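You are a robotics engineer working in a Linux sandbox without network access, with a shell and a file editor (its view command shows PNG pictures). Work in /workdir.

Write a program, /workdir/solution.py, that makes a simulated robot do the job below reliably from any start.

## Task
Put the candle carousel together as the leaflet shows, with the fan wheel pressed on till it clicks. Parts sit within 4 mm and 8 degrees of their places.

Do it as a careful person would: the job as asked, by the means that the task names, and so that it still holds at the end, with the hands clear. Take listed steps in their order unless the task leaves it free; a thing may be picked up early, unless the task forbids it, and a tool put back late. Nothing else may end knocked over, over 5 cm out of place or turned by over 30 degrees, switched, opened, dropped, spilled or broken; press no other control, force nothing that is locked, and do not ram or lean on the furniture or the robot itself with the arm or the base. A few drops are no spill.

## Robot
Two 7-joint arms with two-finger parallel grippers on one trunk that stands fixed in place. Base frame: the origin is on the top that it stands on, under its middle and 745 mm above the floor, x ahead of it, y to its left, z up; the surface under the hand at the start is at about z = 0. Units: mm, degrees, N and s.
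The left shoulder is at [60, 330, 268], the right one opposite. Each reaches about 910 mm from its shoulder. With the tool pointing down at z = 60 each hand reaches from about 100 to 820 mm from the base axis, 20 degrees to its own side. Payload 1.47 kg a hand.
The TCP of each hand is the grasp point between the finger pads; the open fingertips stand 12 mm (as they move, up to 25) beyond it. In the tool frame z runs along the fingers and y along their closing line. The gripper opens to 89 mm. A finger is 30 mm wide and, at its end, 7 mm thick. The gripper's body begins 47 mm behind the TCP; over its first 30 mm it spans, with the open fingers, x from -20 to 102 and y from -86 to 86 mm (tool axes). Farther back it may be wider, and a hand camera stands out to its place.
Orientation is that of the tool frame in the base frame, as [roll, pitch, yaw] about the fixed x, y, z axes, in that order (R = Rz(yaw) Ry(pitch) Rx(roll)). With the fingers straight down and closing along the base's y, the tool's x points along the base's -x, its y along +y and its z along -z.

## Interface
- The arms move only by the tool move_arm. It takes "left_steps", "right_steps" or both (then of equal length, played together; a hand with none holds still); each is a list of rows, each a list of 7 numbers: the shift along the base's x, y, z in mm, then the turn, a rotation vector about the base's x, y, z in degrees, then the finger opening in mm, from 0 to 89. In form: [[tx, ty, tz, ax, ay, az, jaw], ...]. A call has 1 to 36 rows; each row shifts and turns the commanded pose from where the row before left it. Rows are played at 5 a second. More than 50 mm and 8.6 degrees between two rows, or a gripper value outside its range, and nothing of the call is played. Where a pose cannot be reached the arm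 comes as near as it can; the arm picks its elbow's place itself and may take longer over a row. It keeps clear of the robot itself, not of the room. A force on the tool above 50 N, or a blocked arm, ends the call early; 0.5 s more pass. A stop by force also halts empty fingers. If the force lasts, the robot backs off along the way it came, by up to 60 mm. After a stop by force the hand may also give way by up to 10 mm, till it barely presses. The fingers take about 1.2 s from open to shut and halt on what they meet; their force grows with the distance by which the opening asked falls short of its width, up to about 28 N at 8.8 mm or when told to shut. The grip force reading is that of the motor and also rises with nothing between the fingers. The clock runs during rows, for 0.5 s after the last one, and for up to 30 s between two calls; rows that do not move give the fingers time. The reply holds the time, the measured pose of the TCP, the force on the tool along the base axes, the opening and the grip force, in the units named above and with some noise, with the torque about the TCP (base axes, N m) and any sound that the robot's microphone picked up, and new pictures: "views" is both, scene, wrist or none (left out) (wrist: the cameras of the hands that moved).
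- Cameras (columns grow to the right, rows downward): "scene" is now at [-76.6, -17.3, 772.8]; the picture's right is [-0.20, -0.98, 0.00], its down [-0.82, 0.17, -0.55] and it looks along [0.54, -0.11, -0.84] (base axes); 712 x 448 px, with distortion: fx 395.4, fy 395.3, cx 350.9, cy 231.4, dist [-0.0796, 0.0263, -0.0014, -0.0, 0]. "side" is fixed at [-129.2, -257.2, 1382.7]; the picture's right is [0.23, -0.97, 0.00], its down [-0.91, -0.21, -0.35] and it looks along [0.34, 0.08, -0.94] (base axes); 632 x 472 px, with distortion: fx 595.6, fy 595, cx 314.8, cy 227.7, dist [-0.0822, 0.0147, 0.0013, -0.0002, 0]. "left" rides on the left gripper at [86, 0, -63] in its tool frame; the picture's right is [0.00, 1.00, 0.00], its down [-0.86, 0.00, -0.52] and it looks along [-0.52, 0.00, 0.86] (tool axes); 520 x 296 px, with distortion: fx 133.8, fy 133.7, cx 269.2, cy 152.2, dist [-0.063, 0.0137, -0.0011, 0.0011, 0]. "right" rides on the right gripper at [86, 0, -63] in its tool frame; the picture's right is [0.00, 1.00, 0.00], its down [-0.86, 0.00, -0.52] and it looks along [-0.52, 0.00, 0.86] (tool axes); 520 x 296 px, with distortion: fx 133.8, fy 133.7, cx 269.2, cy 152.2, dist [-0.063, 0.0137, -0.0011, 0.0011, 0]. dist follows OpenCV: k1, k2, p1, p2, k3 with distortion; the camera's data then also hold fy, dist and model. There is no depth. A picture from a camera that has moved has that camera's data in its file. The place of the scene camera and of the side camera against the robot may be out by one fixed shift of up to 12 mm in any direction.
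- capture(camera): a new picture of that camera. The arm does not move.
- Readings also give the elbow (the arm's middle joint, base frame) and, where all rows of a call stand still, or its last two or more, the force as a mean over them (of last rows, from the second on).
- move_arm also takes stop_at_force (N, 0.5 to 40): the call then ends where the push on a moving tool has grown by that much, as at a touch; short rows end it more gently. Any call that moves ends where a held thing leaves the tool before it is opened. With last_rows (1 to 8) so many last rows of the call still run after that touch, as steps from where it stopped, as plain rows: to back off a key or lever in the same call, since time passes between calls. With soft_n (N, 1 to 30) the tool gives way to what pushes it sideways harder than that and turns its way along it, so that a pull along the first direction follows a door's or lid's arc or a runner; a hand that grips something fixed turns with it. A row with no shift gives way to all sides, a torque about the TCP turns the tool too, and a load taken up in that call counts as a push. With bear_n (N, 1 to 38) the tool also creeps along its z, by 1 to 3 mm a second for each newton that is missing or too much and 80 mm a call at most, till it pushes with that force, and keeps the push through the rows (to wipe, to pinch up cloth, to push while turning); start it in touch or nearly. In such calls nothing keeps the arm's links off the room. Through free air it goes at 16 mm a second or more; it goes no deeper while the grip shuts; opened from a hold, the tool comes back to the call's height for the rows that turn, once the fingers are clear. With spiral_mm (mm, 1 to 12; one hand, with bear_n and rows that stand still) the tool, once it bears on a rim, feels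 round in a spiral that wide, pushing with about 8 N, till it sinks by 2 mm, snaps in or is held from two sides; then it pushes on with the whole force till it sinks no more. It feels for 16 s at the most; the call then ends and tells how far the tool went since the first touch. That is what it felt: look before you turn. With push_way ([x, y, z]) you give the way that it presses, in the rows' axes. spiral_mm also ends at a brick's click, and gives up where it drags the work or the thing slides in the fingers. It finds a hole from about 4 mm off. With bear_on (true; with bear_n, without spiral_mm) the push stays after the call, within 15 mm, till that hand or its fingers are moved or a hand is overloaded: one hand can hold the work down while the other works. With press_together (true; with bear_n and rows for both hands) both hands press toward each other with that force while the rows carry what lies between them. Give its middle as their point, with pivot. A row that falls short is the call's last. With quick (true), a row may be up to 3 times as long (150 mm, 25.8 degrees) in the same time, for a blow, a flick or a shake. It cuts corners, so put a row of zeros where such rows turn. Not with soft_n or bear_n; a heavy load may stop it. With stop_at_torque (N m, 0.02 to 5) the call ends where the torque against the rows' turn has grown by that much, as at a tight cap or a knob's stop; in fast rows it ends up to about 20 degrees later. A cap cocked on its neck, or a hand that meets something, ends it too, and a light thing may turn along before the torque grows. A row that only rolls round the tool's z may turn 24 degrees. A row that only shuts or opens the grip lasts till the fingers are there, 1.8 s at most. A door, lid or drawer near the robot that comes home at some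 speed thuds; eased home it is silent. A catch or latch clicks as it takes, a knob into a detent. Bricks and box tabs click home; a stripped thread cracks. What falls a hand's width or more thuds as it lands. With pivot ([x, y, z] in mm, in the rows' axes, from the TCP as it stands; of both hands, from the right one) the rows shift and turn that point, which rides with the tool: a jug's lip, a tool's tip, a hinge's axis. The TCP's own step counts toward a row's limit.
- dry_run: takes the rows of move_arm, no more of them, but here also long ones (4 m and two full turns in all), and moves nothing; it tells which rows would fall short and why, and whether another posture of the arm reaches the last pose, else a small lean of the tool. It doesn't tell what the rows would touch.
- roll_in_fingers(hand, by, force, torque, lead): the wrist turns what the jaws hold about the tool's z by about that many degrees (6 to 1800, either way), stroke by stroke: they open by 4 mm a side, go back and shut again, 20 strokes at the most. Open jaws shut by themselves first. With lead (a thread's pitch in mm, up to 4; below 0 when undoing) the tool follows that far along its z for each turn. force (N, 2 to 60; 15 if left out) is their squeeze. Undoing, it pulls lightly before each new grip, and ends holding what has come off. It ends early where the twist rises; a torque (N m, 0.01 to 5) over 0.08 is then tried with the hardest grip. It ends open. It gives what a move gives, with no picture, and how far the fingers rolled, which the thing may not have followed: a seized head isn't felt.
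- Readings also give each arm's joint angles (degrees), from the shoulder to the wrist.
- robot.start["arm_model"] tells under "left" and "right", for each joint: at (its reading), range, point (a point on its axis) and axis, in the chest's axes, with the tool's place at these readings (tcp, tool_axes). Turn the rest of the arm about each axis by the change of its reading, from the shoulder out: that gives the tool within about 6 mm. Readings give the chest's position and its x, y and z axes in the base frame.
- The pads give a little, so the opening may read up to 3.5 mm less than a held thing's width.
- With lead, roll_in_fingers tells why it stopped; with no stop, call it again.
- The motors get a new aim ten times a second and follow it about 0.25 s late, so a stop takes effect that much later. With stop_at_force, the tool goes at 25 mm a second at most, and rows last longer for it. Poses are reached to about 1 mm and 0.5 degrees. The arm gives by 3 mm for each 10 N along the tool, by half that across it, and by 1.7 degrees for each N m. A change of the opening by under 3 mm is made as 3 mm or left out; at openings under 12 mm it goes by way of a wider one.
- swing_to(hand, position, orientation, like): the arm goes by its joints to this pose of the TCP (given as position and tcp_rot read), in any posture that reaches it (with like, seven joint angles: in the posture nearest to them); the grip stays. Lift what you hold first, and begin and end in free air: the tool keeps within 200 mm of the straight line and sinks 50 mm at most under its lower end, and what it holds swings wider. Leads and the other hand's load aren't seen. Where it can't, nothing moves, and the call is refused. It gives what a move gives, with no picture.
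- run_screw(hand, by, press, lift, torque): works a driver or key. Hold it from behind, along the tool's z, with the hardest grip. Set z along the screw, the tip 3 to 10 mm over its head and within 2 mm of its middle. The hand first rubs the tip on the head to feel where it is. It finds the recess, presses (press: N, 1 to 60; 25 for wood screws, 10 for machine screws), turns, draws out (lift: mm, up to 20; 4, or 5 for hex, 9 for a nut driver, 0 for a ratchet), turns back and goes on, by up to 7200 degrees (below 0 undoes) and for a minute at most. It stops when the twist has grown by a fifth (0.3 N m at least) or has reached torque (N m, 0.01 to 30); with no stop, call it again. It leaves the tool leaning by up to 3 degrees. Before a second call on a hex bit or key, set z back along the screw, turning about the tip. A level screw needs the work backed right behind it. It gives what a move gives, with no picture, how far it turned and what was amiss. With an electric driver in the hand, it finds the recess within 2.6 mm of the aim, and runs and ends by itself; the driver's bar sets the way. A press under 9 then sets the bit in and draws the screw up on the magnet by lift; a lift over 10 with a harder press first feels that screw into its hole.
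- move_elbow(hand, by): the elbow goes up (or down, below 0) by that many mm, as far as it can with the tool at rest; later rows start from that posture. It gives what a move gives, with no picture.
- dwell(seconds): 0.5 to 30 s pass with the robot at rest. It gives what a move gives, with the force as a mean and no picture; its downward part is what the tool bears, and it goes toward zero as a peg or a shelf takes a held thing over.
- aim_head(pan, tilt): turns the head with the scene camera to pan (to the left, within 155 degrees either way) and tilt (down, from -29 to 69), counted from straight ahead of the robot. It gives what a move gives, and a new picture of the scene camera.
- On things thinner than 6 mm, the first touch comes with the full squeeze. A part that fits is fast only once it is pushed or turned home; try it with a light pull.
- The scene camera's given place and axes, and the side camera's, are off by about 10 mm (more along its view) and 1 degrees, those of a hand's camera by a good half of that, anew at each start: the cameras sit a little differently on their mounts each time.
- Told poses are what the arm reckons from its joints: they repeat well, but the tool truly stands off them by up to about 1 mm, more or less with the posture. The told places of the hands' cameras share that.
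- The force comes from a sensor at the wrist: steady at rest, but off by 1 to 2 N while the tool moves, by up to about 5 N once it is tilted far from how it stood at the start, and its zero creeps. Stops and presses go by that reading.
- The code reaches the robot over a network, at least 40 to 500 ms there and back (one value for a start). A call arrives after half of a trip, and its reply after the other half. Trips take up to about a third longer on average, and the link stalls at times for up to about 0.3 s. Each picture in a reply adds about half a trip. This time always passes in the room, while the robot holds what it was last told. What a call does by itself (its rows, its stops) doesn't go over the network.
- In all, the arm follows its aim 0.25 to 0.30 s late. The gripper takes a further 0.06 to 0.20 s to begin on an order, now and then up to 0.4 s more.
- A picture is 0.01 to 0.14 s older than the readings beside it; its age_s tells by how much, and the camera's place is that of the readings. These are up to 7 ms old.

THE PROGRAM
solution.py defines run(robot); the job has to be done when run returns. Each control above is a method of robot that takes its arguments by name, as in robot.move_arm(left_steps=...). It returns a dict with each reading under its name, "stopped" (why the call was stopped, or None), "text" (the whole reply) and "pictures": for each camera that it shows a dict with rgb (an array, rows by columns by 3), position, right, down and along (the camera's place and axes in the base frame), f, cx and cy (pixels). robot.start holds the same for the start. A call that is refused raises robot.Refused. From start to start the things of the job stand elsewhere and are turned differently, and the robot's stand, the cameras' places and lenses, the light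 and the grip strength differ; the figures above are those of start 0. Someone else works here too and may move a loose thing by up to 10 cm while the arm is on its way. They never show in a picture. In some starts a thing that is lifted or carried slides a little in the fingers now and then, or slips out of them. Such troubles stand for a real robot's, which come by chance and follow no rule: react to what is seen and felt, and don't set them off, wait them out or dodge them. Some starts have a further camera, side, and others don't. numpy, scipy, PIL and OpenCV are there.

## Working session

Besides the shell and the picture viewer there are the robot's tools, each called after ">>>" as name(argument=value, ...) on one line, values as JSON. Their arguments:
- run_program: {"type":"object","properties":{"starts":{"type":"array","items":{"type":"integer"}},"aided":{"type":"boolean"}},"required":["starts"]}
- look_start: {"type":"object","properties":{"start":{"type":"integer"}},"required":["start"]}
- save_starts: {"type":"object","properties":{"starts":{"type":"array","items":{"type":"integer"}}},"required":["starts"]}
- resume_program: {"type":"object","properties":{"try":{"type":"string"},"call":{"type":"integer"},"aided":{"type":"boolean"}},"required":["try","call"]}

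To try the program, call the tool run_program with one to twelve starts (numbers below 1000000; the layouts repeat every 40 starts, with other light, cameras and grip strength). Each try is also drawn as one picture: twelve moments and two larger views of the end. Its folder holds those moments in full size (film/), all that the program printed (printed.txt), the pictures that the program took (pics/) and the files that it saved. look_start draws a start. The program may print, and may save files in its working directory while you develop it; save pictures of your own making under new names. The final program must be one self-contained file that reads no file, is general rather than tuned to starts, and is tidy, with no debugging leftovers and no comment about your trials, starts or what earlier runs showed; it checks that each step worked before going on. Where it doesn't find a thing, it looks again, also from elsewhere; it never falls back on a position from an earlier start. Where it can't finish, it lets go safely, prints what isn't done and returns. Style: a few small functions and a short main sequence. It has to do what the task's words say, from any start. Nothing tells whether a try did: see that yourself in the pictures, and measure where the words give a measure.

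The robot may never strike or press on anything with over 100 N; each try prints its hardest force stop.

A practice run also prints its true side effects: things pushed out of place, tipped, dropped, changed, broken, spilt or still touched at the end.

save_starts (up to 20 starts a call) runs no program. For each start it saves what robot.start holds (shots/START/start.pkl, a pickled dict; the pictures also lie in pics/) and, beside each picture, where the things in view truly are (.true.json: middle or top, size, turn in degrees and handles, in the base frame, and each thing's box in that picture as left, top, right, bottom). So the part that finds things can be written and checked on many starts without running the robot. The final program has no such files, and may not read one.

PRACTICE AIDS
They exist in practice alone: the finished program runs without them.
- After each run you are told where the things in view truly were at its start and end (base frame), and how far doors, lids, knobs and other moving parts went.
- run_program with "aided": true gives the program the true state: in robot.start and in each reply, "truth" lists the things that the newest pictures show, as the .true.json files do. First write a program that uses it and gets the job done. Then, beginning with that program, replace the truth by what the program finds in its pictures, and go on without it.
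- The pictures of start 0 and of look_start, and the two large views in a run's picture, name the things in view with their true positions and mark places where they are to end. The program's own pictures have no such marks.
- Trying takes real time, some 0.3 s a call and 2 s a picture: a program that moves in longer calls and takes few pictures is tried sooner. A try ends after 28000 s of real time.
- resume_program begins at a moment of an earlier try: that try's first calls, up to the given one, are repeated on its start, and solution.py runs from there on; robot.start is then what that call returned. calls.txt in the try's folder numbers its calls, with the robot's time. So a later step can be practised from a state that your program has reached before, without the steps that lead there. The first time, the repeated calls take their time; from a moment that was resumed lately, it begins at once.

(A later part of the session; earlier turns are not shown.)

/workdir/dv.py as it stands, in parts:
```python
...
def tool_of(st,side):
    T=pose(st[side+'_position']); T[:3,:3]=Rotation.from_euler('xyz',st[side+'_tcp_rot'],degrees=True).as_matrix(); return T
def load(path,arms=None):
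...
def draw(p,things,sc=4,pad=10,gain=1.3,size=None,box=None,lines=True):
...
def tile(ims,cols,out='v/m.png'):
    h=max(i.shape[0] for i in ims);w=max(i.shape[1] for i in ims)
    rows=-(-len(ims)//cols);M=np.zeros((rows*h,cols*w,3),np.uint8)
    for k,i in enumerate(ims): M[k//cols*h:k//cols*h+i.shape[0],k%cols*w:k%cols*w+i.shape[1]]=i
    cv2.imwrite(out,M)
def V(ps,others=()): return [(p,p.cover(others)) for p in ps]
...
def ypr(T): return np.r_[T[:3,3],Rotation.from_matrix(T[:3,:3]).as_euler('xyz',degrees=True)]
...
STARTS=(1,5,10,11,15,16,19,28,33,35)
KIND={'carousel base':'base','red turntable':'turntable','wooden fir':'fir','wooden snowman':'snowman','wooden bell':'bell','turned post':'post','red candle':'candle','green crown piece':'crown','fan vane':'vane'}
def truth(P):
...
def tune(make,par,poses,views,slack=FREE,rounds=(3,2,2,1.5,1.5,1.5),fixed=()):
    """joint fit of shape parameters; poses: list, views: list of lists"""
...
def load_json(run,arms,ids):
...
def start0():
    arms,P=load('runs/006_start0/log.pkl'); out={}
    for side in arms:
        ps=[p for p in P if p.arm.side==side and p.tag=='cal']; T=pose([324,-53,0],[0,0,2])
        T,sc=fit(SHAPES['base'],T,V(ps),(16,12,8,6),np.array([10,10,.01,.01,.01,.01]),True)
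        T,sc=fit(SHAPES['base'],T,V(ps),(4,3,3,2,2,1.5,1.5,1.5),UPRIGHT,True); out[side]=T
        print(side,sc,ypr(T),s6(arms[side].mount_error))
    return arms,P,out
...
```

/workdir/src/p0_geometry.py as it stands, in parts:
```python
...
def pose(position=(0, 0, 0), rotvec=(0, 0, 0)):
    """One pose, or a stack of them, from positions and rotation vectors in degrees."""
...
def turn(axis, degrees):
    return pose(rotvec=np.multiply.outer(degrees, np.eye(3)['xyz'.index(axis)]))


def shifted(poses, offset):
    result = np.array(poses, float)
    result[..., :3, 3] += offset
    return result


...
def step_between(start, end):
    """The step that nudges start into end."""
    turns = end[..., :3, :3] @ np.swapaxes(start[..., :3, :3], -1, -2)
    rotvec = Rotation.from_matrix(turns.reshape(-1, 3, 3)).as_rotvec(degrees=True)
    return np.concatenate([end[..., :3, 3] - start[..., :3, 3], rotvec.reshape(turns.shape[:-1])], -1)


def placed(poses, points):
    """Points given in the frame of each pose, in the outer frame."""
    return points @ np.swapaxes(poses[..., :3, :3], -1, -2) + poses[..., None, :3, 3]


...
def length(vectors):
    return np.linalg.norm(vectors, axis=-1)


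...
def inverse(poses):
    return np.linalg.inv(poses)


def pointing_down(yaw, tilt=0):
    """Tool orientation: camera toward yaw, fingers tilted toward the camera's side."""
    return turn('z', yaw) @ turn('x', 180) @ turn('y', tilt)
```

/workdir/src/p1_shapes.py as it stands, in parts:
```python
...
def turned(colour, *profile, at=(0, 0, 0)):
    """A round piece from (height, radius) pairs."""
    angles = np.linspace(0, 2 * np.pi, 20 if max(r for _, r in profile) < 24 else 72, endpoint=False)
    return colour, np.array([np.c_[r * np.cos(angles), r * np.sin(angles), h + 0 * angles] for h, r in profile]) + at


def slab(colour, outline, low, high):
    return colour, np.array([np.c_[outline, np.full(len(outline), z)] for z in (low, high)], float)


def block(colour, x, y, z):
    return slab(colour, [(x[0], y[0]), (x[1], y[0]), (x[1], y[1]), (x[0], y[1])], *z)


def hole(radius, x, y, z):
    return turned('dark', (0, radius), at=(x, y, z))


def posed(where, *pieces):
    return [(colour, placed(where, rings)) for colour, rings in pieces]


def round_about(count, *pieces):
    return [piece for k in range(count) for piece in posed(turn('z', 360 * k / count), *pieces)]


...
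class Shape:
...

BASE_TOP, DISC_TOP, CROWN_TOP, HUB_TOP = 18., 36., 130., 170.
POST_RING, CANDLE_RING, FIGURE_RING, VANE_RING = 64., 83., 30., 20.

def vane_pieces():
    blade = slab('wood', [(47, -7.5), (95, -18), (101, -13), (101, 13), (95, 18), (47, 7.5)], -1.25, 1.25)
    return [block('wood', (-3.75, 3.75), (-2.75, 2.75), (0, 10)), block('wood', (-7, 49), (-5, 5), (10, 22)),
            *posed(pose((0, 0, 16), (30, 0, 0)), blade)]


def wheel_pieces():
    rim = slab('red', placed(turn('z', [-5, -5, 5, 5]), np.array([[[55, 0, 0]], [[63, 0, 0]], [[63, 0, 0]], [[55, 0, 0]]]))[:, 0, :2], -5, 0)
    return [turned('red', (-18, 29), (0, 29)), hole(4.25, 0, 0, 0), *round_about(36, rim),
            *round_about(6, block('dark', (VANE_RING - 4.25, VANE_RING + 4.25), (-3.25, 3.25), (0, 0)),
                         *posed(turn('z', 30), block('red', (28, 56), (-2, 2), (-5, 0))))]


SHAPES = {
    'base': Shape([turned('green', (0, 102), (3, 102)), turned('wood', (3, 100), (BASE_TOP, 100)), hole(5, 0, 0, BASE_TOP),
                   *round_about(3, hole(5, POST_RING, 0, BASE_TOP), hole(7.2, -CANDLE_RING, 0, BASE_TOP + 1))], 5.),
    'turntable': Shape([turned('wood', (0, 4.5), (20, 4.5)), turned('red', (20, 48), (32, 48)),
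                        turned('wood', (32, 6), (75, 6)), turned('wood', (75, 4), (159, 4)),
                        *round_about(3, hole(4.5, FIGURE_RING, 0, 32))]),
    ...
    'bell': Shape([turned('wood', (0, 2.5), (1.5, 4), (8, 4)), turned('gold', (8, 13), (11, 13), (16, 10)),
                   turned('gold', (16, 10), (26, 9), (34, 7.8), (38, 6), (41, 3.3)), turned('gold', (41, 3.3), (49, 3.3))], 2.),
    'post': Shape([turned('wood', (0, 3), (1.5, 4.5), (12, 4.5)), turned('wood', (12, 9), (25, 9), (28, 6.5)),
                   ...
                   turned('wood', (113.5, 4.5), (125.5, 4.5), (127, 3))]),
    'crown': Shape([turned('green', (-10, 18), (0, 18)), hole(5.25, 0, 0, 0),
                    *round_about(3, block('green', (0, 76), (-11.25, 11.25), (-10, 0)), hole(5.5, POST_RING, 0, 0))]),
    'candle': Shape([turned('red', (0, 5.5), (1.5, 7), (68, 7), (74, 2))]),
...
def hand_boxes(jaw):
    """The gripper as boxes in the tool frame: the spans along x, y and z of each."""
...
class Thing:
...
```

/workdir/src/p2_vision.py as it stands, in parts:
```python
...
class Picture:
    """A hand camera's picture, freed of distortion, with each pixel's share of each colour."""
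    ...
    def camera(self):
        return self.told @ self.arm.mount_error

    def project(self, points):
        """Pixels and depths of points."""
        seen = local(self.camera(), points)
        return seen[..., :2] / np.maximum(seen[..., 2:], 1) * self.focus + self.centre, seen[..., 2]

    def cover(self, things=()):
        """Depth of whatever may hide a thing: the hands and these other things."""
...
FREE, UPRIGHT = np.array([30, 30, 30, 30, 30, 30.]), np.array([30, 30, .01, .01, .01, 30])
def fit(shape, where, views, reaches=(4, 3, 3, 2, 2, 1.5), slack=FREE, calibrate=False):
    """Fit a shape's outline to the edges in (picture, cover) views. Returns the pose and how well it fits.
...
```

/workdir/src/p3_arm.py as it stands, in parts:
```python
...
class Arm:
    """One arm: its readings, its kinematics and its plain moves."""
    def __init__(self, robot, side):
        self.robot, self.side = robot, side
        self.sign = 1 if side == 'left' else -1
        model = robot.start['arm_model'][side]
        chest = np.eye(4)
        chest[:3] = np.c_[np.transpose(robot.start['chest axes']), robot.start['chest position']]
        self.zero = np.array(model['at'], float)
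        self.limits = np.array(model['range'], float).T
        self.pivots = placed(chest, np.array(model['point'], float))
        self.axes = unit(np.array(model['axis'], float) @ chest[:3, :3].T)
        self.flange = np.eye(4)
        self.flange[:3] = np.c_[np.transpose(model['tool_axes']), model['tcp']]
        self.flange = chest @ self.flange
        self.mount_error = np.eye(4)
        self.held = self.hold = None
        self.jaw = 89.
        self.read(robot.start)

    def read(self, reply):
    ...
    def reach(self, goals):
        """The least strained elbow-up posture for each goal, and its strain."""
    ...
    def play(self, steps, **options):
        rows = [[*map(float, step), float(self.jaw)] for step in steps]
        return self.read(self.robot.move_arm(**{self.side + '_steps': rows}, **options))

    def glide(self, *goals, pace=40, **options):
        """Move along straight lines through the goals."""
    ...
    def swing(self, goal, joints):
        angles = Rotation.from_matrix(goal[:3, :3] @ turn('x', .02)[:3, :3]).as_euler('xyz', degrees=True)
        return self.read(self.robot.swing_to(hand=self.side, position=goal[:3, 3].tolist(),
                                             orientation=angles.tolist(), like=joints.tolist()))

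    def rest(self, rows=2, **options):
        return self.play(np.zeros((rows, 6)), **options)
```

```bash
cd /workdir; python - <<'E'
s=open('src/p1_shapes.py').read()
s=s.replace("BASE_TOP, DISC_TOP, CROWN_TOP, HUB_TOP = 18., 36., 130., 170.\nPOST_RING, CANDLE_RING, FIGURE_RING, VANE_RING = 64., 83., 30., 20.",
"BASE_TOP, DISC_TOP = 18., 28.\nPOST_RING, CANDLE_RING, FIGURE_RING, VANE_RING = 64., 83., 31., 20.")
a=s.index("def wheel_pieces"); b=s.index("SHAPES = {")
s=s[:a]+'''def wheel_pieces():
    rim = slab('red', [(56, -4.9), (56, 4.9), (63.8, 5.6), (63.8, -5.6)], -4.6, 0)
    socket = block('dark', (VANE_RING - 4.15, VANE_RING + 4.15), (-3.15, 3.15), (0, 0))
    spoke = posed(turn('z', 30), block('red', (29, 57), (-2, 2), (-4.7, -.9)))
    return [turned('red', (-14.5, 30), (0, 30)), hole(4, 0, 0, 0), *round_about(36, rim), *round_about(6, socket, *spoke)]


'''+s[b:]
a=s.index("    'turntable'"); b=s.index("    'fir'")
s=s[:a]+'''    'turntable': Shape([turned('wood', (0, 3), (1.5, 4.5), (15.5, 4.5)), turned('red', (15.5, 48), (DISC_TOP, 48)),
                        turned('wood', (DISC_TOP, 7), (82, 7), (85, 4)), turned('wood', (85, 4), (159, 4)),
                        *round_about(3, hole(4.1, FIGURE_RING, 0, DISC_TOP))]),
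'''+s[b:]
s=s.replace("turned('gold', (41, 3.3), (49, 3.3))","turned('wood', (41, 3.3), (49, 3.3))")
s=s.replace("turned('green', (-10, 18), (0, 18)), hole(5.25, 0, 0, 0)","turned('green', (-10, 17.5), (0, 17.5)), hole(5.1, 0, 0, 0)").replace("(-11.25, 11.25)","(-12, 12)").replace("hole(5.5, POST_RING, 0, 0)","hole(5.6, POST_RING, 0, 0)")
open('src/p1_shapes.py','w').write(s)
s=open('src/p3_arm.py').read()
s=s.replace("self.held = self.hold = None","self.table_colour = self.held = self.hold = None")
open('src/p3_arm.py','w').write(s)
E
cat > t.py <<'E'
from dv import *
arms,P,out=start0()
Q=load_json('runs/005_start0',arms,range(29,85))
import glob
def best(kind,p,yaws,Q,slack=UPRIGHT):
    r=[fit(SHAPES[kind],pose(p,[0,0,y]),V(Q),(6,4,3,2,2,1.5),slack) for y in yaws]; T,s=max(r,key=lambda x:x[1]); print(kind,ypr(T),s); return T
def near(p,n=8): return sorted(Q,key=lambda q:length(q.camera()[:3,3]-p)+ (0 if (abs(q.project(np.array([p]))[0][0]-q.centre)<[200,110]).all() else 1e3))[:n]
best('crown',[333.8,-254.8,36.5],range(0,120,15),near([333.8,-254.8,36.5]))
best('wheel',[463.7,-247.9,45.7],range(0,60,10),near([463.7,-247.9,45.7]))
ps=near([384,-400,45])
T=best('vane',[384,-438,19],[90],ps,FREE)
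tile([draw(p,[Thing('vane',T)],size=380) for p in ps],4)
E
python t.py; cat shots/0/pics/*scene*.true.json | python -c "
import json,sys
d=json.load(sys.stdin)
for t in (d if isinstance(d,list) else d.get('things',d)): print(t)" | cut -c1-220 | head -20
```

```text
left 0.6402773068689235 [324.05 -54.79   0.     0.     0.     1.88] [-0.72  1.92 11.44 -0.71  0.25 -0.1 ]
right 0.7270578955759097 [324.25 -53.95  -0.     0.     0.     1.79] [ -1.36   1.62 -10.8   -0.25  -0.1   -0.9 ]
{'name': 'carousel base', 'centre': [324.0, -53.0, 9.0], 'size': [204.0, 204.0, 19.0], 'yaw': -88.0, 'tilt': 0, 'foot_top_z': [0.0, 19.0], 'box': [287, 231, 379, 315]}
{'name': 'red turntable', 'centre': [470.0, 130.0, 87.0], 'size': [96.0, 96.0, 159.0], 'yaw': -90.0, 'tilt': 0, 'foot_top_z': [7.0, 166.0], 'box': [224, 184, 266, 243]}
{'name': 'wooden fir', 'centre': [259.0, 93.0, 31.0], 'size': [26.0, 26.0, 62.0], 'yaw': -85.0, 'tilt': 0, 'foot_top_z': [0.0, 62.0], 'box': [261, 297, 274, 313]}
{'name': 'wooden snowman', 'centre': [365.0, 319.0, 28.0], 'size': [25.0, 25.0, 56.0], 'yaw': -110.0, 'tilt': 0, 'foot_top_z': [0.0, 56.0], 'box': [152, 267, 168, 283]}
{'name': 'wooden bell', 'centre': [254.0, 138.0, 25.0], 'size': [26.0, 26.0, 49.0], 'yaw': -90.0, 'tilt': 0, 'foot_top_z': [0.0, 49.0], 'box': [240, 304, 253, 320]}
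{'name': 'turned post', 'centre': [500.0, 225.0, 71.0], 'size': [18.0, 18.0, 127.0], 'yaw': -90.0, 'tilt': 0, 'foot_top_z': [7.0, 134.0], 'box': [188, 190, 209, 224]}
{'name': 'red candle', 'centre': [368.0, 105.0, 41.0], 'size': [14.0, 14.0, 74.0], 'yaw': -90.0, 'tilt': 0, 'foot_top_z': [4.0, 78.0], 'box': [251, 247, 263, 265]}
{'name': 'turned post', 'centre': [470.0, 280.0, 71.0], 'size': [18.0, 18.0, 127.0], 'yaw': -90.0, 'tilt': 0, 'foot_top_z': [7.0, 134.0], 'box': [161, 204, 185, 238]}
{'name': 'red candle', 'centre': [368.0, 165.0, 41.0], 'size': [14.0, 14.0, 74.0], 'yaw': -90.0, 'tilt': 0, 'foot_top_z': [4.0, 78.0], 'box': [223, 250, 235, 269]}
{'name': 'turned post', 'centre': [435.0, 225.0, 71.0], 'size': [18.0, 18.0, 127.0], 'yaw': -90.0, 'tilt': 0, 'foot_top_z': [7.0, 134.0], 'box': [186, 214, 209, 248]}
{'name': 'red candle', 'centre': [368.0, 225.0, 41.0], 'size': [14.0, 14.0, 74.0], 'yaw': -90.0, 'tilt': 0, 'foot_top_z': [4.0, 78.0], 'box': [194, 255, 208, 273]}
{'name': 'green crown piece', 'centre': [340.0, -242.0, 31.0], 'size': [145.0, 126.0, 10.0], 'yaw': -29.0, 'tilt': 0, 'foot_top_z': [26.0, 36.0], 'box': [386, 224, 448, 280]}
{'name': 'fan vane', 'centre': [397.0, -528.0, 9.0], 'size': [108.0, 33.0, 26.0], 'yaw': -81.0, 'tilt': 75, 'foot_top_z': [-13.0, 32.0], 'box': [498, 204, 541, 224]}
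{'name': 'fan vane', 'centre': [340.0, -391.0, 29.0], 'size': [108.0, 33.0, 26.0], 'yaw': 91.0, 'tilt': 0, 'foot_top_z': [16.0, 42.0], 'box': [454, 229, 501, 243]}
{'name': 'fan vane', 'centre': [384.0, -390.0, 29.0], 'size': [108.0, 33.0, 26.0], 'yaw': 91.0, 'tilt': 0, 'foot_top_z': [16.0, 42.0], 'box': [447, 213, 493, 227]}
{'name': 'fan vane', 'centre': [608.0, -436.0, 9.0], 'size': [108.0, 33.0, 26.0], 'yaw': -36.0, 'tilt': 75, 'foot_top_z': [-13.0, 32.0], 'box': [446, 141, 466, 172]}Traceback (most recent call last):
  File "/workdir/t.py", line 3, in <module>
    Q=load_json('runs/005_start0',arms,range(29,85))
  File "/workdir/dv.py", line 83, in load_json
    f=glob.glob(f'{run}/pics/%03d_*t.png'%i)[0]; d=json.load(open(f[:-4]+'.json')); d={k:(np.array(v) if isinstance(v,list) else v) for k,v in d.items()}
      ~~~~~~~~~~~~~~~~~~~~~~~~~~~~~~~~~~~~~~^^^
IndexError: list index out of range
```

```bash
cd /workdir; ls runs/005_start0/pics | grep png | tr '\n' ' '; sed -i "s/Q=load_json('runs\/005_start0',arms,range(29,85))/import glob; Q=load_json('runs\/005_start0',arms,[int(f.split('\/')[-1][:3]) for f in sorted(glob.glob('runs\/005_start0\/pics\/*right.png')) if int(f.split('\/')[-1][:3])>=29])/; s/\[384,-438,19\]/[384,-437,16]/" t.py; python t.py
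```

```text
000_left.png 000_right.png 000_scene.png 000_side.png 005_right.png 009_right.png 013_right.png 017_right.png 021_right.png 025_right.png 029_right.png 033_right.png 037_right.png 041_right.png 045_right.png 049_right.png 053_right.png 057_right.png 061_right.png 065_right.png 069_right.png 072_right.png 076_right.png 080_right.png 084_right.png 089_left.png 093_left.png 097_left.png 101_left.png 104_left.png 108_left.png 112_left.png 115_left.png 120_left.png 125_left.png 128_left.png 132_left.png 136_left.png 139_left.png 144_left.png 149_left.png 153_left.png 158_left.png left 0.6402773068689235 [324.05 -54.79   0.     0.     0.     1.88] [-0.72  1.92 11.44 -0.71  0.25 -0.1 ]
right 0.7270578955759097 [324.25 -53.95  -0.     0.     0.     1.79] [ -1.36   1.62 -10.8   -0.25  -0.1   -0.9 ]
crown [ 333.46 -254.47   36.5    -0.      0.     60.9 ] 0.5511577322995131
wheel [ 463.68 -247.94   45.7    -0.      0.     30.83] 0.5202004863782316
vane [ 385.17 -438.11   17.52   -1.36   -0.3    90.85] 0.5813698114109074
```

View /workdir/v/m.png

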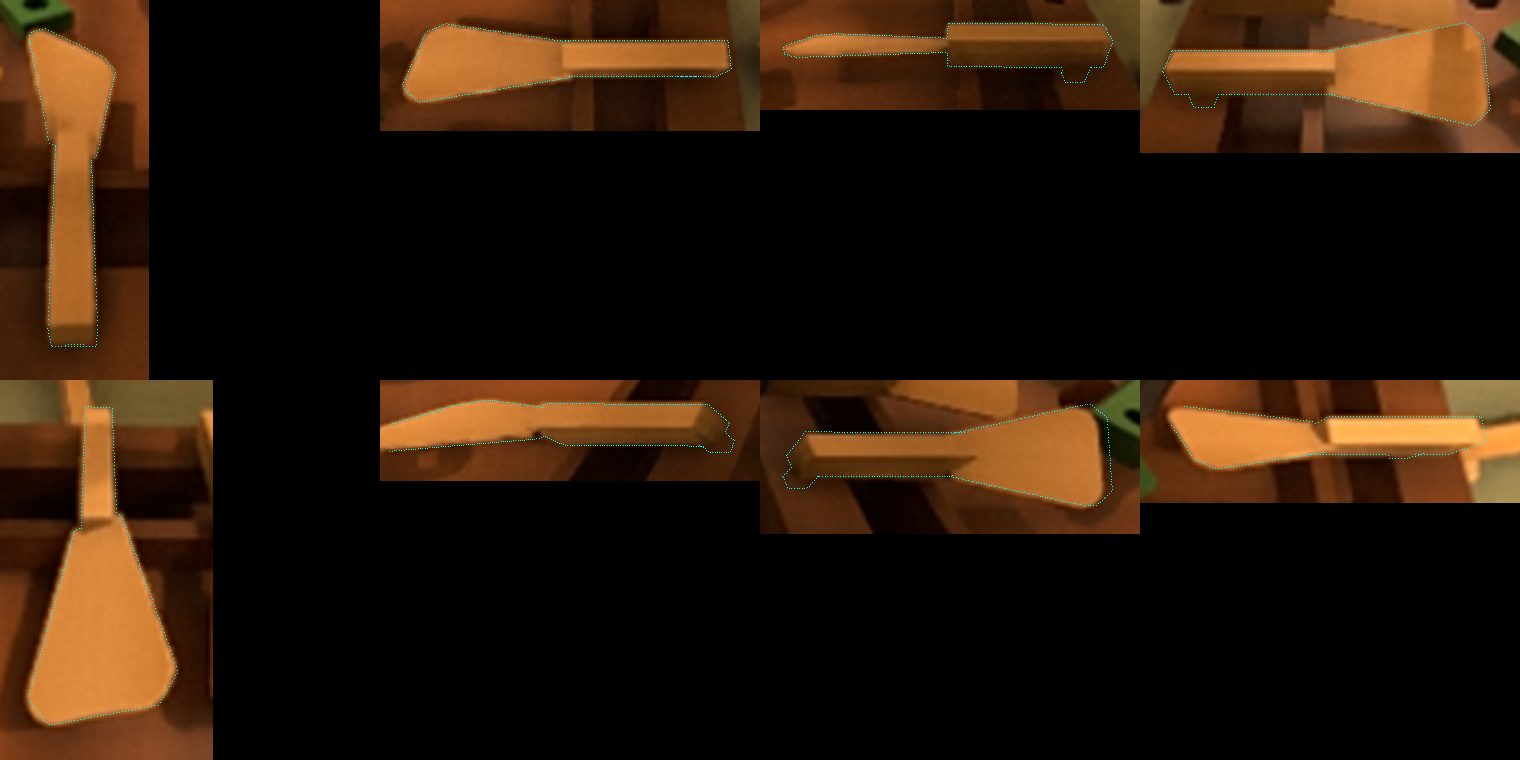

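```bash
cd /workdir; cat > t.py <<'E'
from dv import *
import glob
arms,P,out=start0()
Q=load_json('runs/005_start0',arms,[int(f.split('/')[-1][:3]) for f in sorted(glob.glob('runs/005_start0/pics/*right.png')) if int(f.split('/')[-1][:3])>=29])
def near(p,n=8): return sorted(Q,key=lambda q:length(q.camera()[:3,3]-p)+ (0 if (abs(q.project(np.array([p]))[0][0]-q.centre)<[200,110]).all() else 1e3))[:n]
sh=SHAPES['vane']
v1=V(near([384,-400,45])); T1,s=fit(sh,pose([384,-437,17],[0,0,90]),v1,(6,4,3,2,2,1.5))
v2=V(near([397,-528,9],5)); c=[]
for yaw in (-81,99):
  for roll in (75,-75,105,-105):
    T=pose([397,-528,7])@turn('z',yaw)@turn('x',roll)@pose([-47,0,-15]); c.append(fit(sh,T,v2,(6,4,3,2,2,1.5)))
T2,s=max(c,key=lambda x:x[1]); print(ypr(T2),s,[round(x[1],2) for x in c])
_,H=load('runs/007_start0/log.pkl',arms); print([(p.tag,p.arm.side) for p in H])
E
python t.py; ls runs/008_start0 runs/008_start40 runs/007_start0
```

```text
left 0.6402773068689235 [324.05 -54.79   0.     0.     0.     1.88] [-0.72  1.92 11.44 -0.71  0.25 -0.1 ]
right 0.7270578955759097 [324.25 -53.95  -0.     0.     0.     1.79] [ -1.36   1.62 -10.8   -0.25  -0.1   -0.9 ]
[ 378.63 -484.18    4.62  -77.07   -3.58  -81.16] 0.5878009573178457 [np.float64(0.54), np.float64(0.59), np.float64(0.54), np.float64(0.59), np.float64(0.2), np.float64(0.22), np.float64(0.21), np.float64(0.19)]
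[('own', 'left'), ('turntable', 'right'), ('turntable', 'right'), ('turntable', 'right'), ('own', 'left'), ('post', 'right'), ('post', 'right'), ('post', 'right'), ('own', 'left'), ('candle', 'right'), ('candle', 'right'), ('own', 'left'), ('fir', 'right'), ('fir', 'right'), ('own', 'left'), ('snowman', 'right'), ('snowman', 'right'), ('own', 'left'), ('bell', 'right'), ('bell', 'right'), ('own', 'left'), ('finial', 'right'), ('finial', 'right'), ('leaf', 'right'), ('leaf', 'right'), ('leaf', 'right'), ('leaf', 'right'), ('leaf', 'right'), ('leaf', 'right')]
runs/007_start0:
calls.txt
film
film.png
log.pkl
pics
printed.txt
solution.py

runs/008_start0:
calls.txt
film
film.png
log.pkl
pics
printed.txt
solution.py

runs/008_start40:
calls.txt
film
film.png
log.pkl
pics
printed.txt
solution.py
```

```bash
cd /workdir; cat >> t.py <<'E'
def make(pw,pt,pl,x0,x1,sw,sh,bz,roll,b0,bx0,b1,bx1,b2,bx2,th):
    blade=slab('wood',[(bx0,-b0),(bx1,-b1),(bx2,-b2),(bx2,b2),(bx1,b1),(bx0,b0)],-th,th)
    return [block('wood',(-pw,pw),(-pt,pt),(10-pl,10)),block('wood',(x0,x1),(-sw,sw),(10,sh)),*posed(pose((0,0,bz),(roll,0,0)),blade)]
par=dict(pw=3.75,pt=2.75,pl=10,x0=-7,x1=49,sw=5,sh=22,bz=16,roll=30,b0=7.5,bx0=47,b1=18,bx1=95,b2=13,bx2=101,th=1.25)
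sh,Ts=tune(make,par,[T1,T2],[v1,v2])
tile([draw(p,[Thing('vane',Ts[1],sh)],size=380) for p,_ in v2],3)
E
sed -i 's/^_,H=load.*//' t.py; python t.py | tail -3; cat runs/008_start40/printed.txt | tail -30; python - <<'E'
import pickle
print([(e['tag'],e['cam']) for e in pickle.load(open('/workdir/runs/008_start40/log.pkl','rb'))])
E
```

```text
score 0.62 pw=3.39(0.3) pt=1.50(0.4) pl=9.25(0.4) x0=-5.27(0.3) x1=50.58(0.4) sw=4.98(0.1) sh=22.56(0.2) bz=16.59(0.2) roll=30.91(0.6) b0=8.06(0.2) bx0=48.35(0.8) b1=18.51(0.1) bx1=95.64(0.4) b2=13.41(0.3) bx2=102.33(0.3) th=0.86(0.1)
   [ 385.51 -439.29   17.18   -2.46   -0.12   90.74]
   [ 378.03 -483.05    4.56  -77.81   -3.88  -81.34]
swing right [336. -21. 260.] [0.2 0.3 0.6] [ 48. -12.   0. 124.  -0.  68. -22.] [ 50. -12.  -1. 124.  -0.  68. -21.] 0.0 None ['stops so far: 1, the hardest at 52 N']
  TEXT ['stops so far: 1, the hardest at 52 N']
tt [336.2 -21.4 168. ] [ 0.2 -0.2  0.1] [-0.19  0.07 -0.2 ] [49.0, -6.0, -0.8, 134.0, -0.2, 52.2, -21.5]
swing right [ 400. -330.  260.] [-0.1 -0.2  0.4] [-18. -21.  -1. 135.  29.  78.  62.] [-17. -21.  -1. 135.  28.  78.  63.] 0.0 None ['stops so far: 1, the hardest at 52 N']
  TEXT ['stops so far: 1, the hardest at 52 N']
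wh [ 463.6 -255.3   94. ] [-0.4  0.3 -0.3] [ 0.1  -0.09  0.06] [-8.6, 2.8, 9.2, 139.9, 37.3, 43.4, 61.6]
  TEXT ['stops so far: 1, the hardest at 52 N']
swing right [ 384. -405.  200.] [0.1 0.4 0.3] [-13. -25.   0. 146.  -0.  59.  77.] [-14. -25.   0. 146.   0.  59.  77.] 0.0 None ['stops so far: 1, the hardest at 52 N']
swing right [ 384. -419.  260.] [-0.4 -0.6 -0.2] [-15. -27.   0. 138.  -0.  70.  75.] [-15. -28.  -1. 138.  -0.  70.  75.] 0.0 None ['stops so far: 1, the hardest at 52 N']
  TEXT ['stops so far: 1, the hardest at 52 N']
  TEXT ['stops so far: 1, the hardest at 52 N']
  TEXT ['stops so far: 1, the hardest at 52 N']
  TEXT ['stops so far: 1, the hardest at 52 N']
  TEXT ['stops so far: 1, the hardest at 52 N']
  TEXT ['stops so far: 1, the hardest at 52 N']
grip right 0 10.0 27.4 [-0.1 -0.3 -0.4]
  TEXT ['stops so far: 1, the hardest at 52 N']
swing right [ 380. -130.  330.] [ 0.2 -1.   0. ] [ 32. -20.   0. 120.  -0.  80. 122.] [ 30. -20.   2. 120.   1.  80. 121.] 0.0 None ['stops so far: 1, the hardest at 52 N']
swing left [380.  80. 330.] [-0.2  0.   0.1] [ 20. -28.  -2. 138.  48.  63.  88.] [ 20. -28.  -2. 138.  48.  63.  88.] 0.01 None ['stops so far: 1, the hardest at 52 N']
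  TEXT ['stops so far: 1, the hardest at 52 N']
v1 [379.7 -38.3 340.3] [-0.3  0.1 -0.3] [ 0.2  -0.05 -0.01] [29.1, -19.3, 4.0, 135.6, 71.6, 50.2, 80.1]
  TEXT ['stops so far: 1, the hardest at 52 N']
swing right [ 380. -130.  330.] [ 0.1  0.3 -0.3] [ 32. -20.   0. 120.  -0.  80.  32.] [ 31. -20.   1. 120.   0.  80.  32.] 0.0 None ['stops so far: 1, the hardest at 52 N']
  TEXT ['stops so far: 1, the hardest at 52 N']
v3 [379.7 -38.2 340.3] [-0.3  0.2 -0.3] [ 0.2  -0.1   0.07] [29.1, -19.3, 4.0, 135.6, 71.6, 50.2, 80.0]
  TEXT ['stops so far: 1, the hardest at 52 N']
swing right [ 380. -130.  330.] [ 0.1 -0.1 -0.2] [ 32. -20.   0. 120.  -0.  80. -58.] [ 34. -20.  -2. 120.  -0.  80. -58.] 0.0 None ['stops so far: 1, the hardest at 52 N']
  TEXT ['stops so far: 1, the hardest at 52 N']
v4 [379.7 -38.2 340.3] [-0.3  0.2 -0.3] [ 0.2  -0.1   0.07] [29.1, -19.3, 4.0, 135.6, 71.6, 50.2, 80.0]
  TEXT ['stops so far: 1, the hardest at 52 N']
[('tt', 'right'), ('tt', 'right'), ('tt', 'right'), ('tt', 'right'), ('tt', 'right'), ('tt', 'right'), ('tt', 'right'), ('wh', 'right'), ('v1', 'left'), ('v1', 'right'), ('v3', 'left'), ('v3', 'right'), ('v4', 'left'), ('v4', 'right')]
```

```bash
cd /workdir; cat >> t.py <<'E'
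a2={s:FA(s) for s in arms}
for s in a2: a2[s].table_colour=arms[s].table_colour
_,H=load('runs/008_start40/log.pkl',a2); H=[p for p in H if p.tag[0]=='v' and p.arm.side=='left']; ims=[]
for p in H:
    tool=tool_of(p.e['state'],'right'); T=tool@inverse(pose([384,-419,57])@pointing_down(-90))@Ts[0]
    c=[fit(sh,tool@inverse(pose([384,-419,57])@pointing_down(y))@Ts[0],V([p]),(10,6,4,3,2,1.5),np.array([9,9,9,2,2,2.])) for y in (90,-90)]; T,s=max(c,key=lambda x:x[1]); print(s)
    ims+=[draw(p,[Thing('vane',T,sh)],size=700,lines=l,pad=5) for l in (0,1)]
tile(ims,2)
E
python t.py | tail -3
```

```text
0.3301702012231473
0.23485595751559513
0.2738860490802887
```

View /workdir/v/m.png

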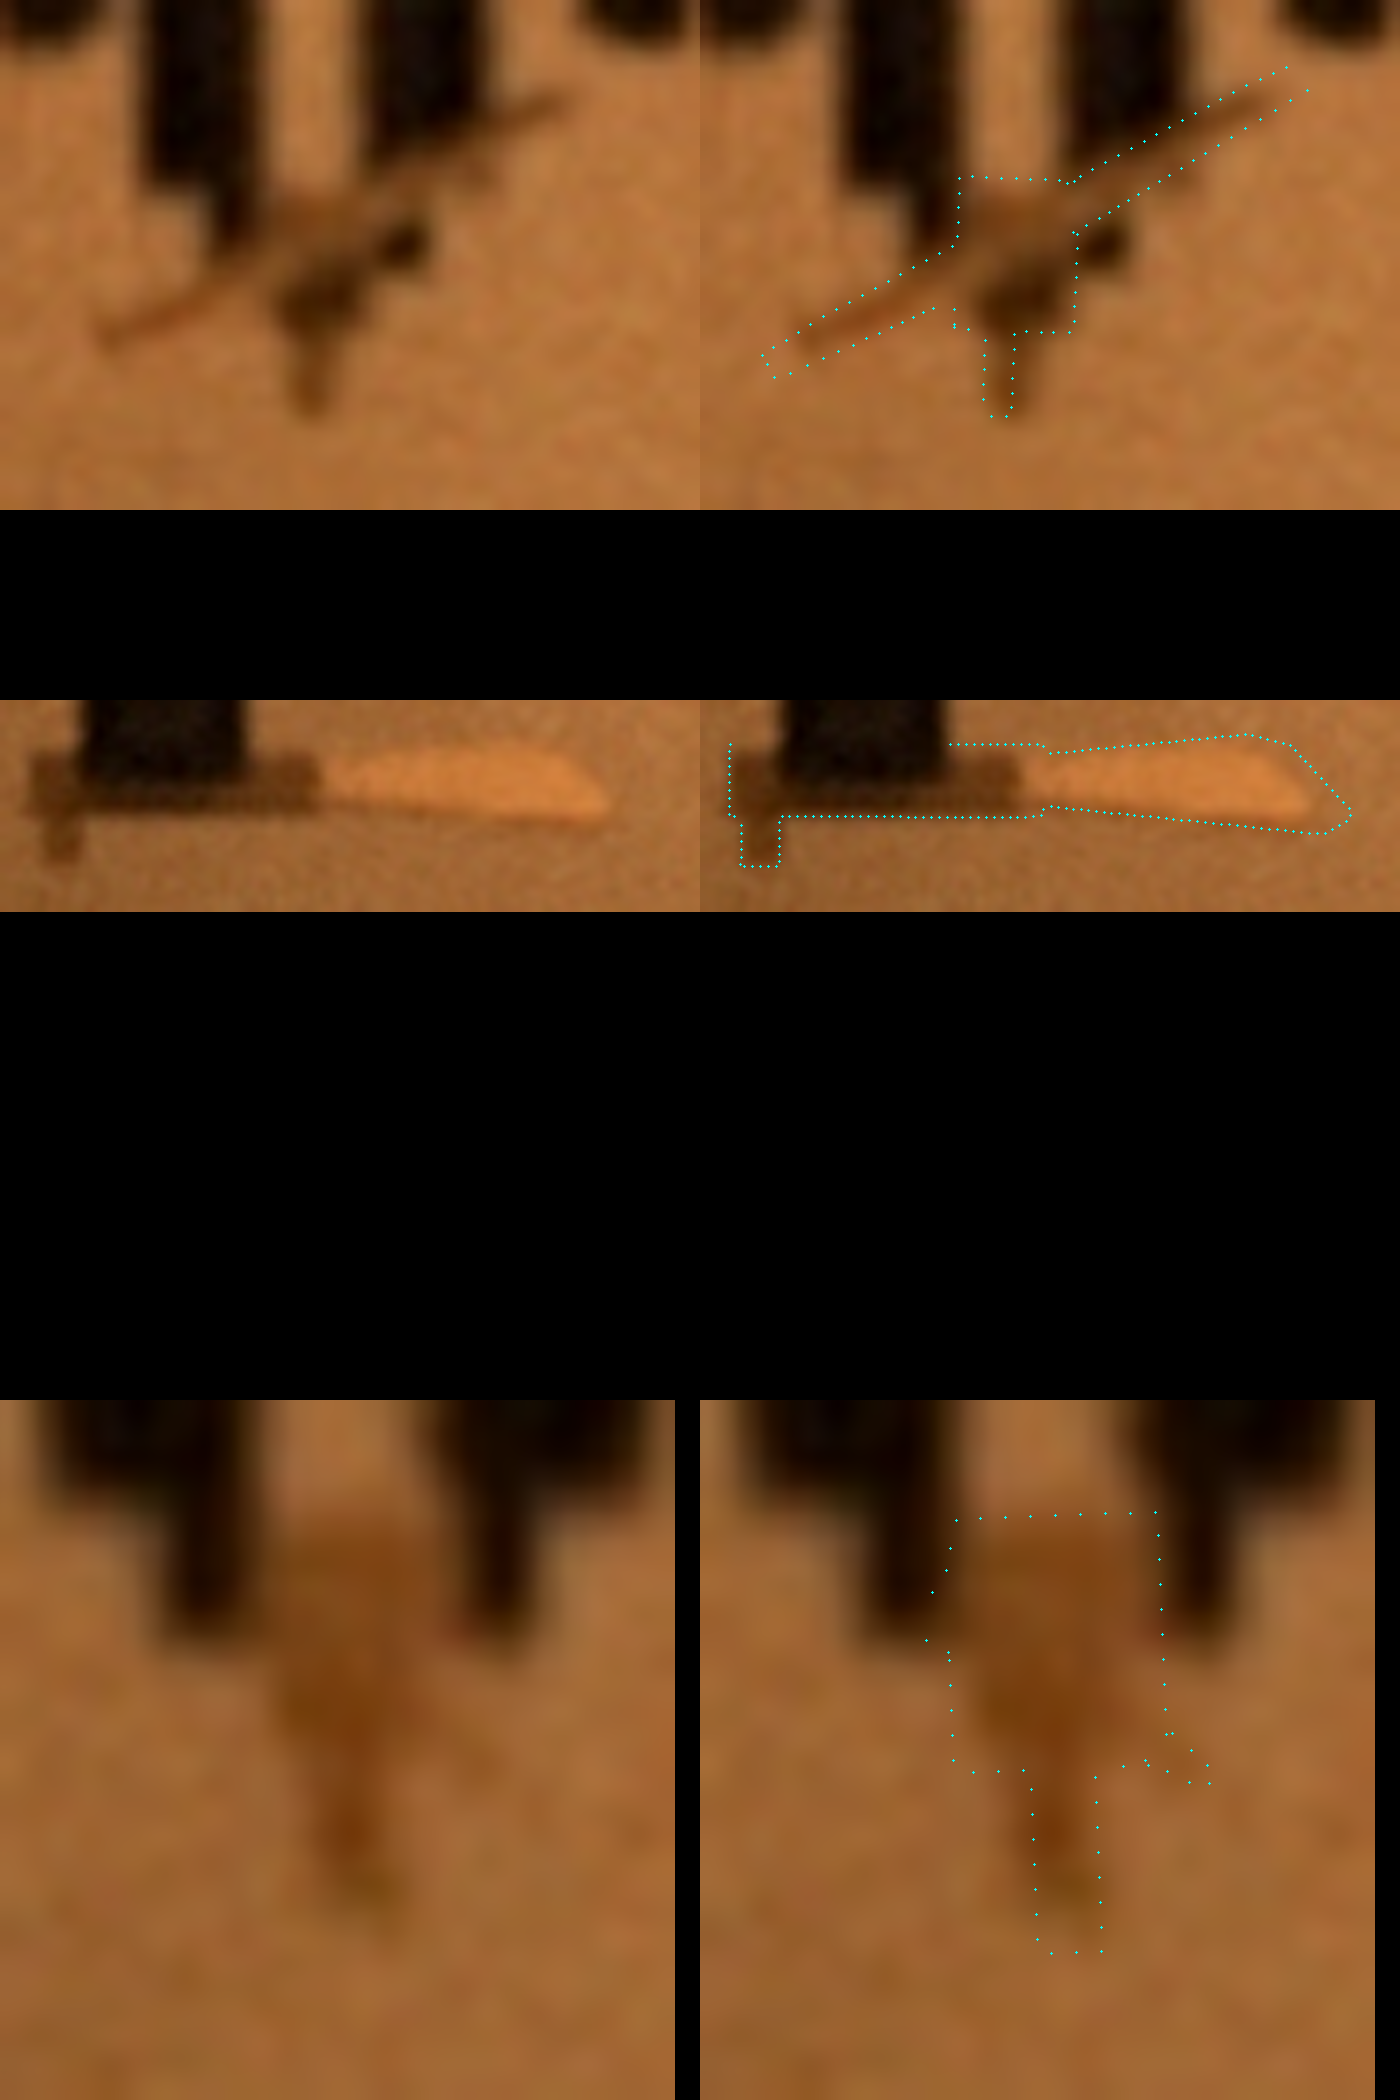

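```bash
cd /workdir; python - <<'E'
s=open('src/p1_shapes.py').read()
s=s.replace("[(47, -7.5), (95, -18), (101, -13), (101, 13), (95, 18), (47, 7.5)], -1.25, 1.25)","[(48, -8), (95.5, -18.5), (102, -13.5), (102, 13.5), (95.5, 18.5), (48, 8)], -1, 1)")
s=s.replace("(-3.75, 3.75), (-2.75, 2.75), (0, 10)), block('wood', (-7, 49)","(-3.6, 3.6), (-2.3, 2.3), (0, 10)), block('wood', (-6, 50)")
open('src/p1_shapes.py','w').write(s)
E
cat > src/x_phys.py <<'E'

import pickle
np.set_printoptions(suppress=True,precision=1,linewidth=170)
def ypr(T): return np.r_[T[:3,3],Rotation.from_matrix(T[:3,:3]).as_euler('xyz',degrees=True)]
def run(robot):
    global LOG,L,R
    LOG=[]
    L,R=Arm(robot,'left'),Arm(robot,'right')
    try: main(robot)
    finally: pickle.dump(LOG,open('log.pkl','wb'))
def go(a,g,safe=330):
    if a.tool[2,3]<safe-5: a.glide(shifted(a.tool,[0,0,safe-a.tool[2,3]]))
    top=shifted(g,[0,0,max(0,safe-g[2,3])]); q,s=a.reach(top[None]); r=a.swing(top,q[0])
    if r['stopped'] or s[0]>1e3: print('SWING',a.side,ypr(g),s,r['stopped'])
    r=a.glide(g)
    if r['stopped']: print('GLIDE',r['stopped'])
def servo(a,g):
    a.glide(g); a.glide(g)
def shot(a,tag):
    r=a.rest(views='wrist'); LOG.append(dict(tag=tag,side=a.side,pic=r['pictures'][a.side],tool=a.tool,width=a.width,truth=r.get('truth')))
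    return Picture(r['pictures'][a.side],a,[placed(a.tool,np.array(list(itertools.product(*b)))) for b in hand_boxes(a.width)])
def V(ps,others=()): return [(p,p.cover(others)) for p in ps]
def park(a): go(a,pose([280,a.sign*400,400])@pointing_down(0))
def jaw(a,w): a.jaw=w; a.rest(1); a.rest(2)
def take(a,kind,T,G,op,slack=UPRIGHT):
    a.jaw=op; go(a,shifted(T@G,[0,0,50])); p=shot(a,kind+' pre'); T2,s=fit(SHAPES[kind],T,V([p]),(6,4,3,2,2,1.5),slack); print(kind,'pre',ypr(T2),'%.2f'%s)
    servo(a,shifted(T2@G,[0,0,20])); servo(a,T2@G); jaw(a,0); H=inverse(a.tool)@T2; w=a.width; r=a.glide(shifted(a.tool,[0,0,40]),pace=10); print('  width',w,a.width,a.force,r['stopped'])
    return H
def put(a,kind,T,H,depth=12,fmax=10,op=30,slack=np.array([2,2,.5,.5,.5,.5])):
    go(a,shifted(T@inverse(H),[0,0,depth+30])); p=shot(a,kind+' hover'); T2,s=fit(SHAPES[kind],a.tool@H,V([p]),(4,3,2,2,1.5),slack)
    print('  inhand',step_between(a.tool@H,T2),'%.2f'%s); H=inverse(a.tool)@T2
    g=T@inverse(H); servo(a,shifted(g,[0,0,depth+3])); a.rest(3); f0=a.force
    for k in range(40):
        r=a.play([[0,0,-1.5,0,0,0]]+[[0]*6]*2); d=a.force-f0
        if length(d)>1 or 'heard' in r['text']: print('   ',step_between(g,a.tool)[:3],d,[l for l in r['text'].split('\n') if 'heard' in l or 'left the' in l])
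        if d[2]>fmax: break
    print('  end',ypr(a.tool@H)); shot(a,kind+' in')
    a.glide(shifted(a.tool,[0,0,.1*fmax*.3])); jaw(a,op); a.glide(shifted(a.tool,-40*a.tool[:3,2]),pace=15); p=shot(a,kind+' after')
    T2,s=fit(SHAPES[kind],T,V([p]),(4,3,2,2,1.5),np.array([2,2,2,3,3,3])); print('  after',ypr(T2),'%.2f'%s)
    return T2
def G(z,yaw,tilt=0,x=0): return pose([x,0,z])@pointing_down(yaw,tilt)
def main(robot):
    for a in (L,R): a.glide(shifted(a.tool,[-60,0,360-a.tool[2,3]]))
    for a in (L,R): park(a)
    B={}
    for a in (R,L):
        s=a.sign; ps=[]
        for yaw,z,t in ((-90,250,0),(-100,100,0),(-40,100,0),(50,100,0)):
            go(a,pose([324,-54+(s*100 if z>200 else 0),z])@pointing_down(yaw*s,t),260); ps.append(shot(a,'cal'))
        T,sc=fit(SHAPES['base'],pose([324,-54,0],[0,0,2]),V(ps),(16,12,8,6),np.array([10,10,.01,.01,.01,.01]),True)
        B[a],sc=fit(SHAPES['base'],T,V(ps),(4,3,3,2,2,1.5,1.5,1.5),UPRIGHT,True); print(a.side,ypr(B[a]),sc)
        if a is R: park(a)
    H=take(L,'turntable',pose([470,129,7.5],[0,0,0]),G(132,0),24)
    T=put(L,'turntable',B[L]@pose([0,0,4.7]),H,14)
    TT=max([fit(SHAPES['turntable'],B[L]@pose([0,0,4.7],[0,0,y]),V([p]),(4,3,2,2,1.5),np.array([.1,.1,.01,.01,.01,30])) for p in [shot(L,'tt')] for y in range(0,120,15)],key=lambda x:x[1]); print('TT',ypr(TT[0]),TT[1]); TT=TT[0]
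    holes=sorted([TT@turn('z',k*120)@pose([FIGURE_RING,0,DISC_TOP-8]) for k in range(3)],key=lambda h:np.arctan2(h[1,0],h[0,0]))
    for kind,p,z,h in (('fir',(259,93),48,holes[0]),('snowman',(365,319),52,holes[1]),('bell',(254,138),42,holes[2])):
        yaw=np.degrees(np.arctan2(h[1,0],h[0,0])); y0=180 if kind=='fir' else 90
        Hh=take(L,kind,pose([*p,0],[0,0,y0 if kind!='fir' else 0]),G(z,0 if kind!='fir' else 180,30 if kind=='fir' else 30) if 0 else G(z,0,-30),40)
        put(L,kind,h,Hh,8,6,34)
    park(L)
E
cat > build.sh <<'E'
#!/bin/bash
cd /workdir/src; cat "$@" > ../solution.py
E
chmod +x build.sh; ./build.sh p0_geometry.py p1_shapes.py p2_vision.py p3_arm.py x_phys.py; grep -n "tt" runs/008_start0/printed.txt | head -5; cat > t.py <<'E'
from dv import *
arms,P,out=start0()
import glob
Q=load_json('runs/005_start0',arms,[int(f.split('/')[-1][:3]) for f in sorted(glob.glob('runs/005_start0/pics/*left.png')) if int(f.split('/')[-1][:3])>=29])
for y in range(0,120,20):
    T,s=fit(SHAPES['turntable'],pose([470,129,7.5],[0,0,y]),V(Q),(4,3,2,2,1.5),UPRIGHT); print(ypr(T),s)
E
python t.py
```

```text
6:tt [ 323.4 -128.2  158.3] [-0.4  0.   0.1] [ 0.6   0.3  -0.04] [-12.0, -31.9, 27.9, 161.7, 67.6, 60.5, 60.2]
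15:tt [ 315.5 -108.7   80.8] [0. 0. 0.] [0. 0. 0.] [-9.5, -13.7, 35.9, 161.4, 78.3, 43.9, 51.6]
49:tt [324.2 -85.1 108.6] [0.4 0.3 0.4] [-0.1  -0.25 -0.07] [-6.5, -19.5, 39.2, 159.3, 75.4, 42.2, 61.2]
51:tt [ 323.8 -143.5  174.4] [0.  0.1 0.5] [-0.3  -0.36 -0.05] [-11.5, -33.1, 20.5, 162.2, 65.4, 64.8, 57.4]
54:tt [323.8 -90.5 167.8] [ 0.   0.  -0.1] [-0.2 -0.   0.1] [38.9, -17.4, 3.3, 145.2, 1.1, 52.3, 131.3]
left 0.6402773068689235 [324.05 -54.79   0.     0.     0.     1.88] [-0.72  1.92 11.44 -0.71  0.25 -0.1 ]
right 0.7270578955759097 [324.25 -53.95  -0.     0.     0.     1.79] [ -1.36   1.62 -10.8   -0.25  -0.1   -0.9 ]
[470.41 128.41   7.5    0.     0.     0.47] 0.34630521961618577
[470.42 128.41   7.5    0.     0.    20.58] 0.3470550830098624
[470.44 128.4    7.5    0.    -0.    59.1 ] 0.39975073386039495
[470.44 128.39   7.5    0.    -0.    59.51] 0.40109975441995405
[470.42 128.41   7.5    0.    -0.    74.59] 0.34556425355395315
[470.39 128.41   7.5    0.    -0.   101.13] 0.3447103182345936
```

```bash
cd /workdir; python - <<'E'
s=open('src/x_phys.py').read()
a=s.index("    for kind,p,z,h in")
s=s[:a]+'''    for kind,p,z,h,y0 in (('fir',(259,93),48,holes[0],-160),('snowman',(365,319),52,holes[1],90),('bell',(254,138),42,holes[2],-170)):
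        Hh=take(L,kind,pose([*p,0],[0,0,y0]),G(z,0,-30),40,np.array([9,9,.01,.01,.01,.01]))
        put(L,kind,h,Hh,8,6,34)
    RND=np.array([9,9,.01,.01,.01,.01])
    for p,k in (((500,225),0),((470,280),1),((435,225),2)):
        Hh=take(L,'post',pose([*p,7.5]),G(126,0),32,RND)
        put(L,'post',B[L]@turn('z',120*k)@pose([64,0,6],[0,0,-90*(k>0)]),Hh,12,10,30)
    park(L)
    Hh=take(R,'crown',pose([333.5,-254.5,36.5],[0,0,-59]),G(18,0,0,40),40)
    C=put(R,'crown',B[R]@pose([0,0,6+113.5+10],[0,0,0]),Hh,36,10,40)
    park(R)
'''
open('src/x_phys.py','w').write(s)
E
./build.sh p0_geometry.py p1_shapes.py p2_vision.py p3_arm.py x_phys.py
```

```text
(no output)
```

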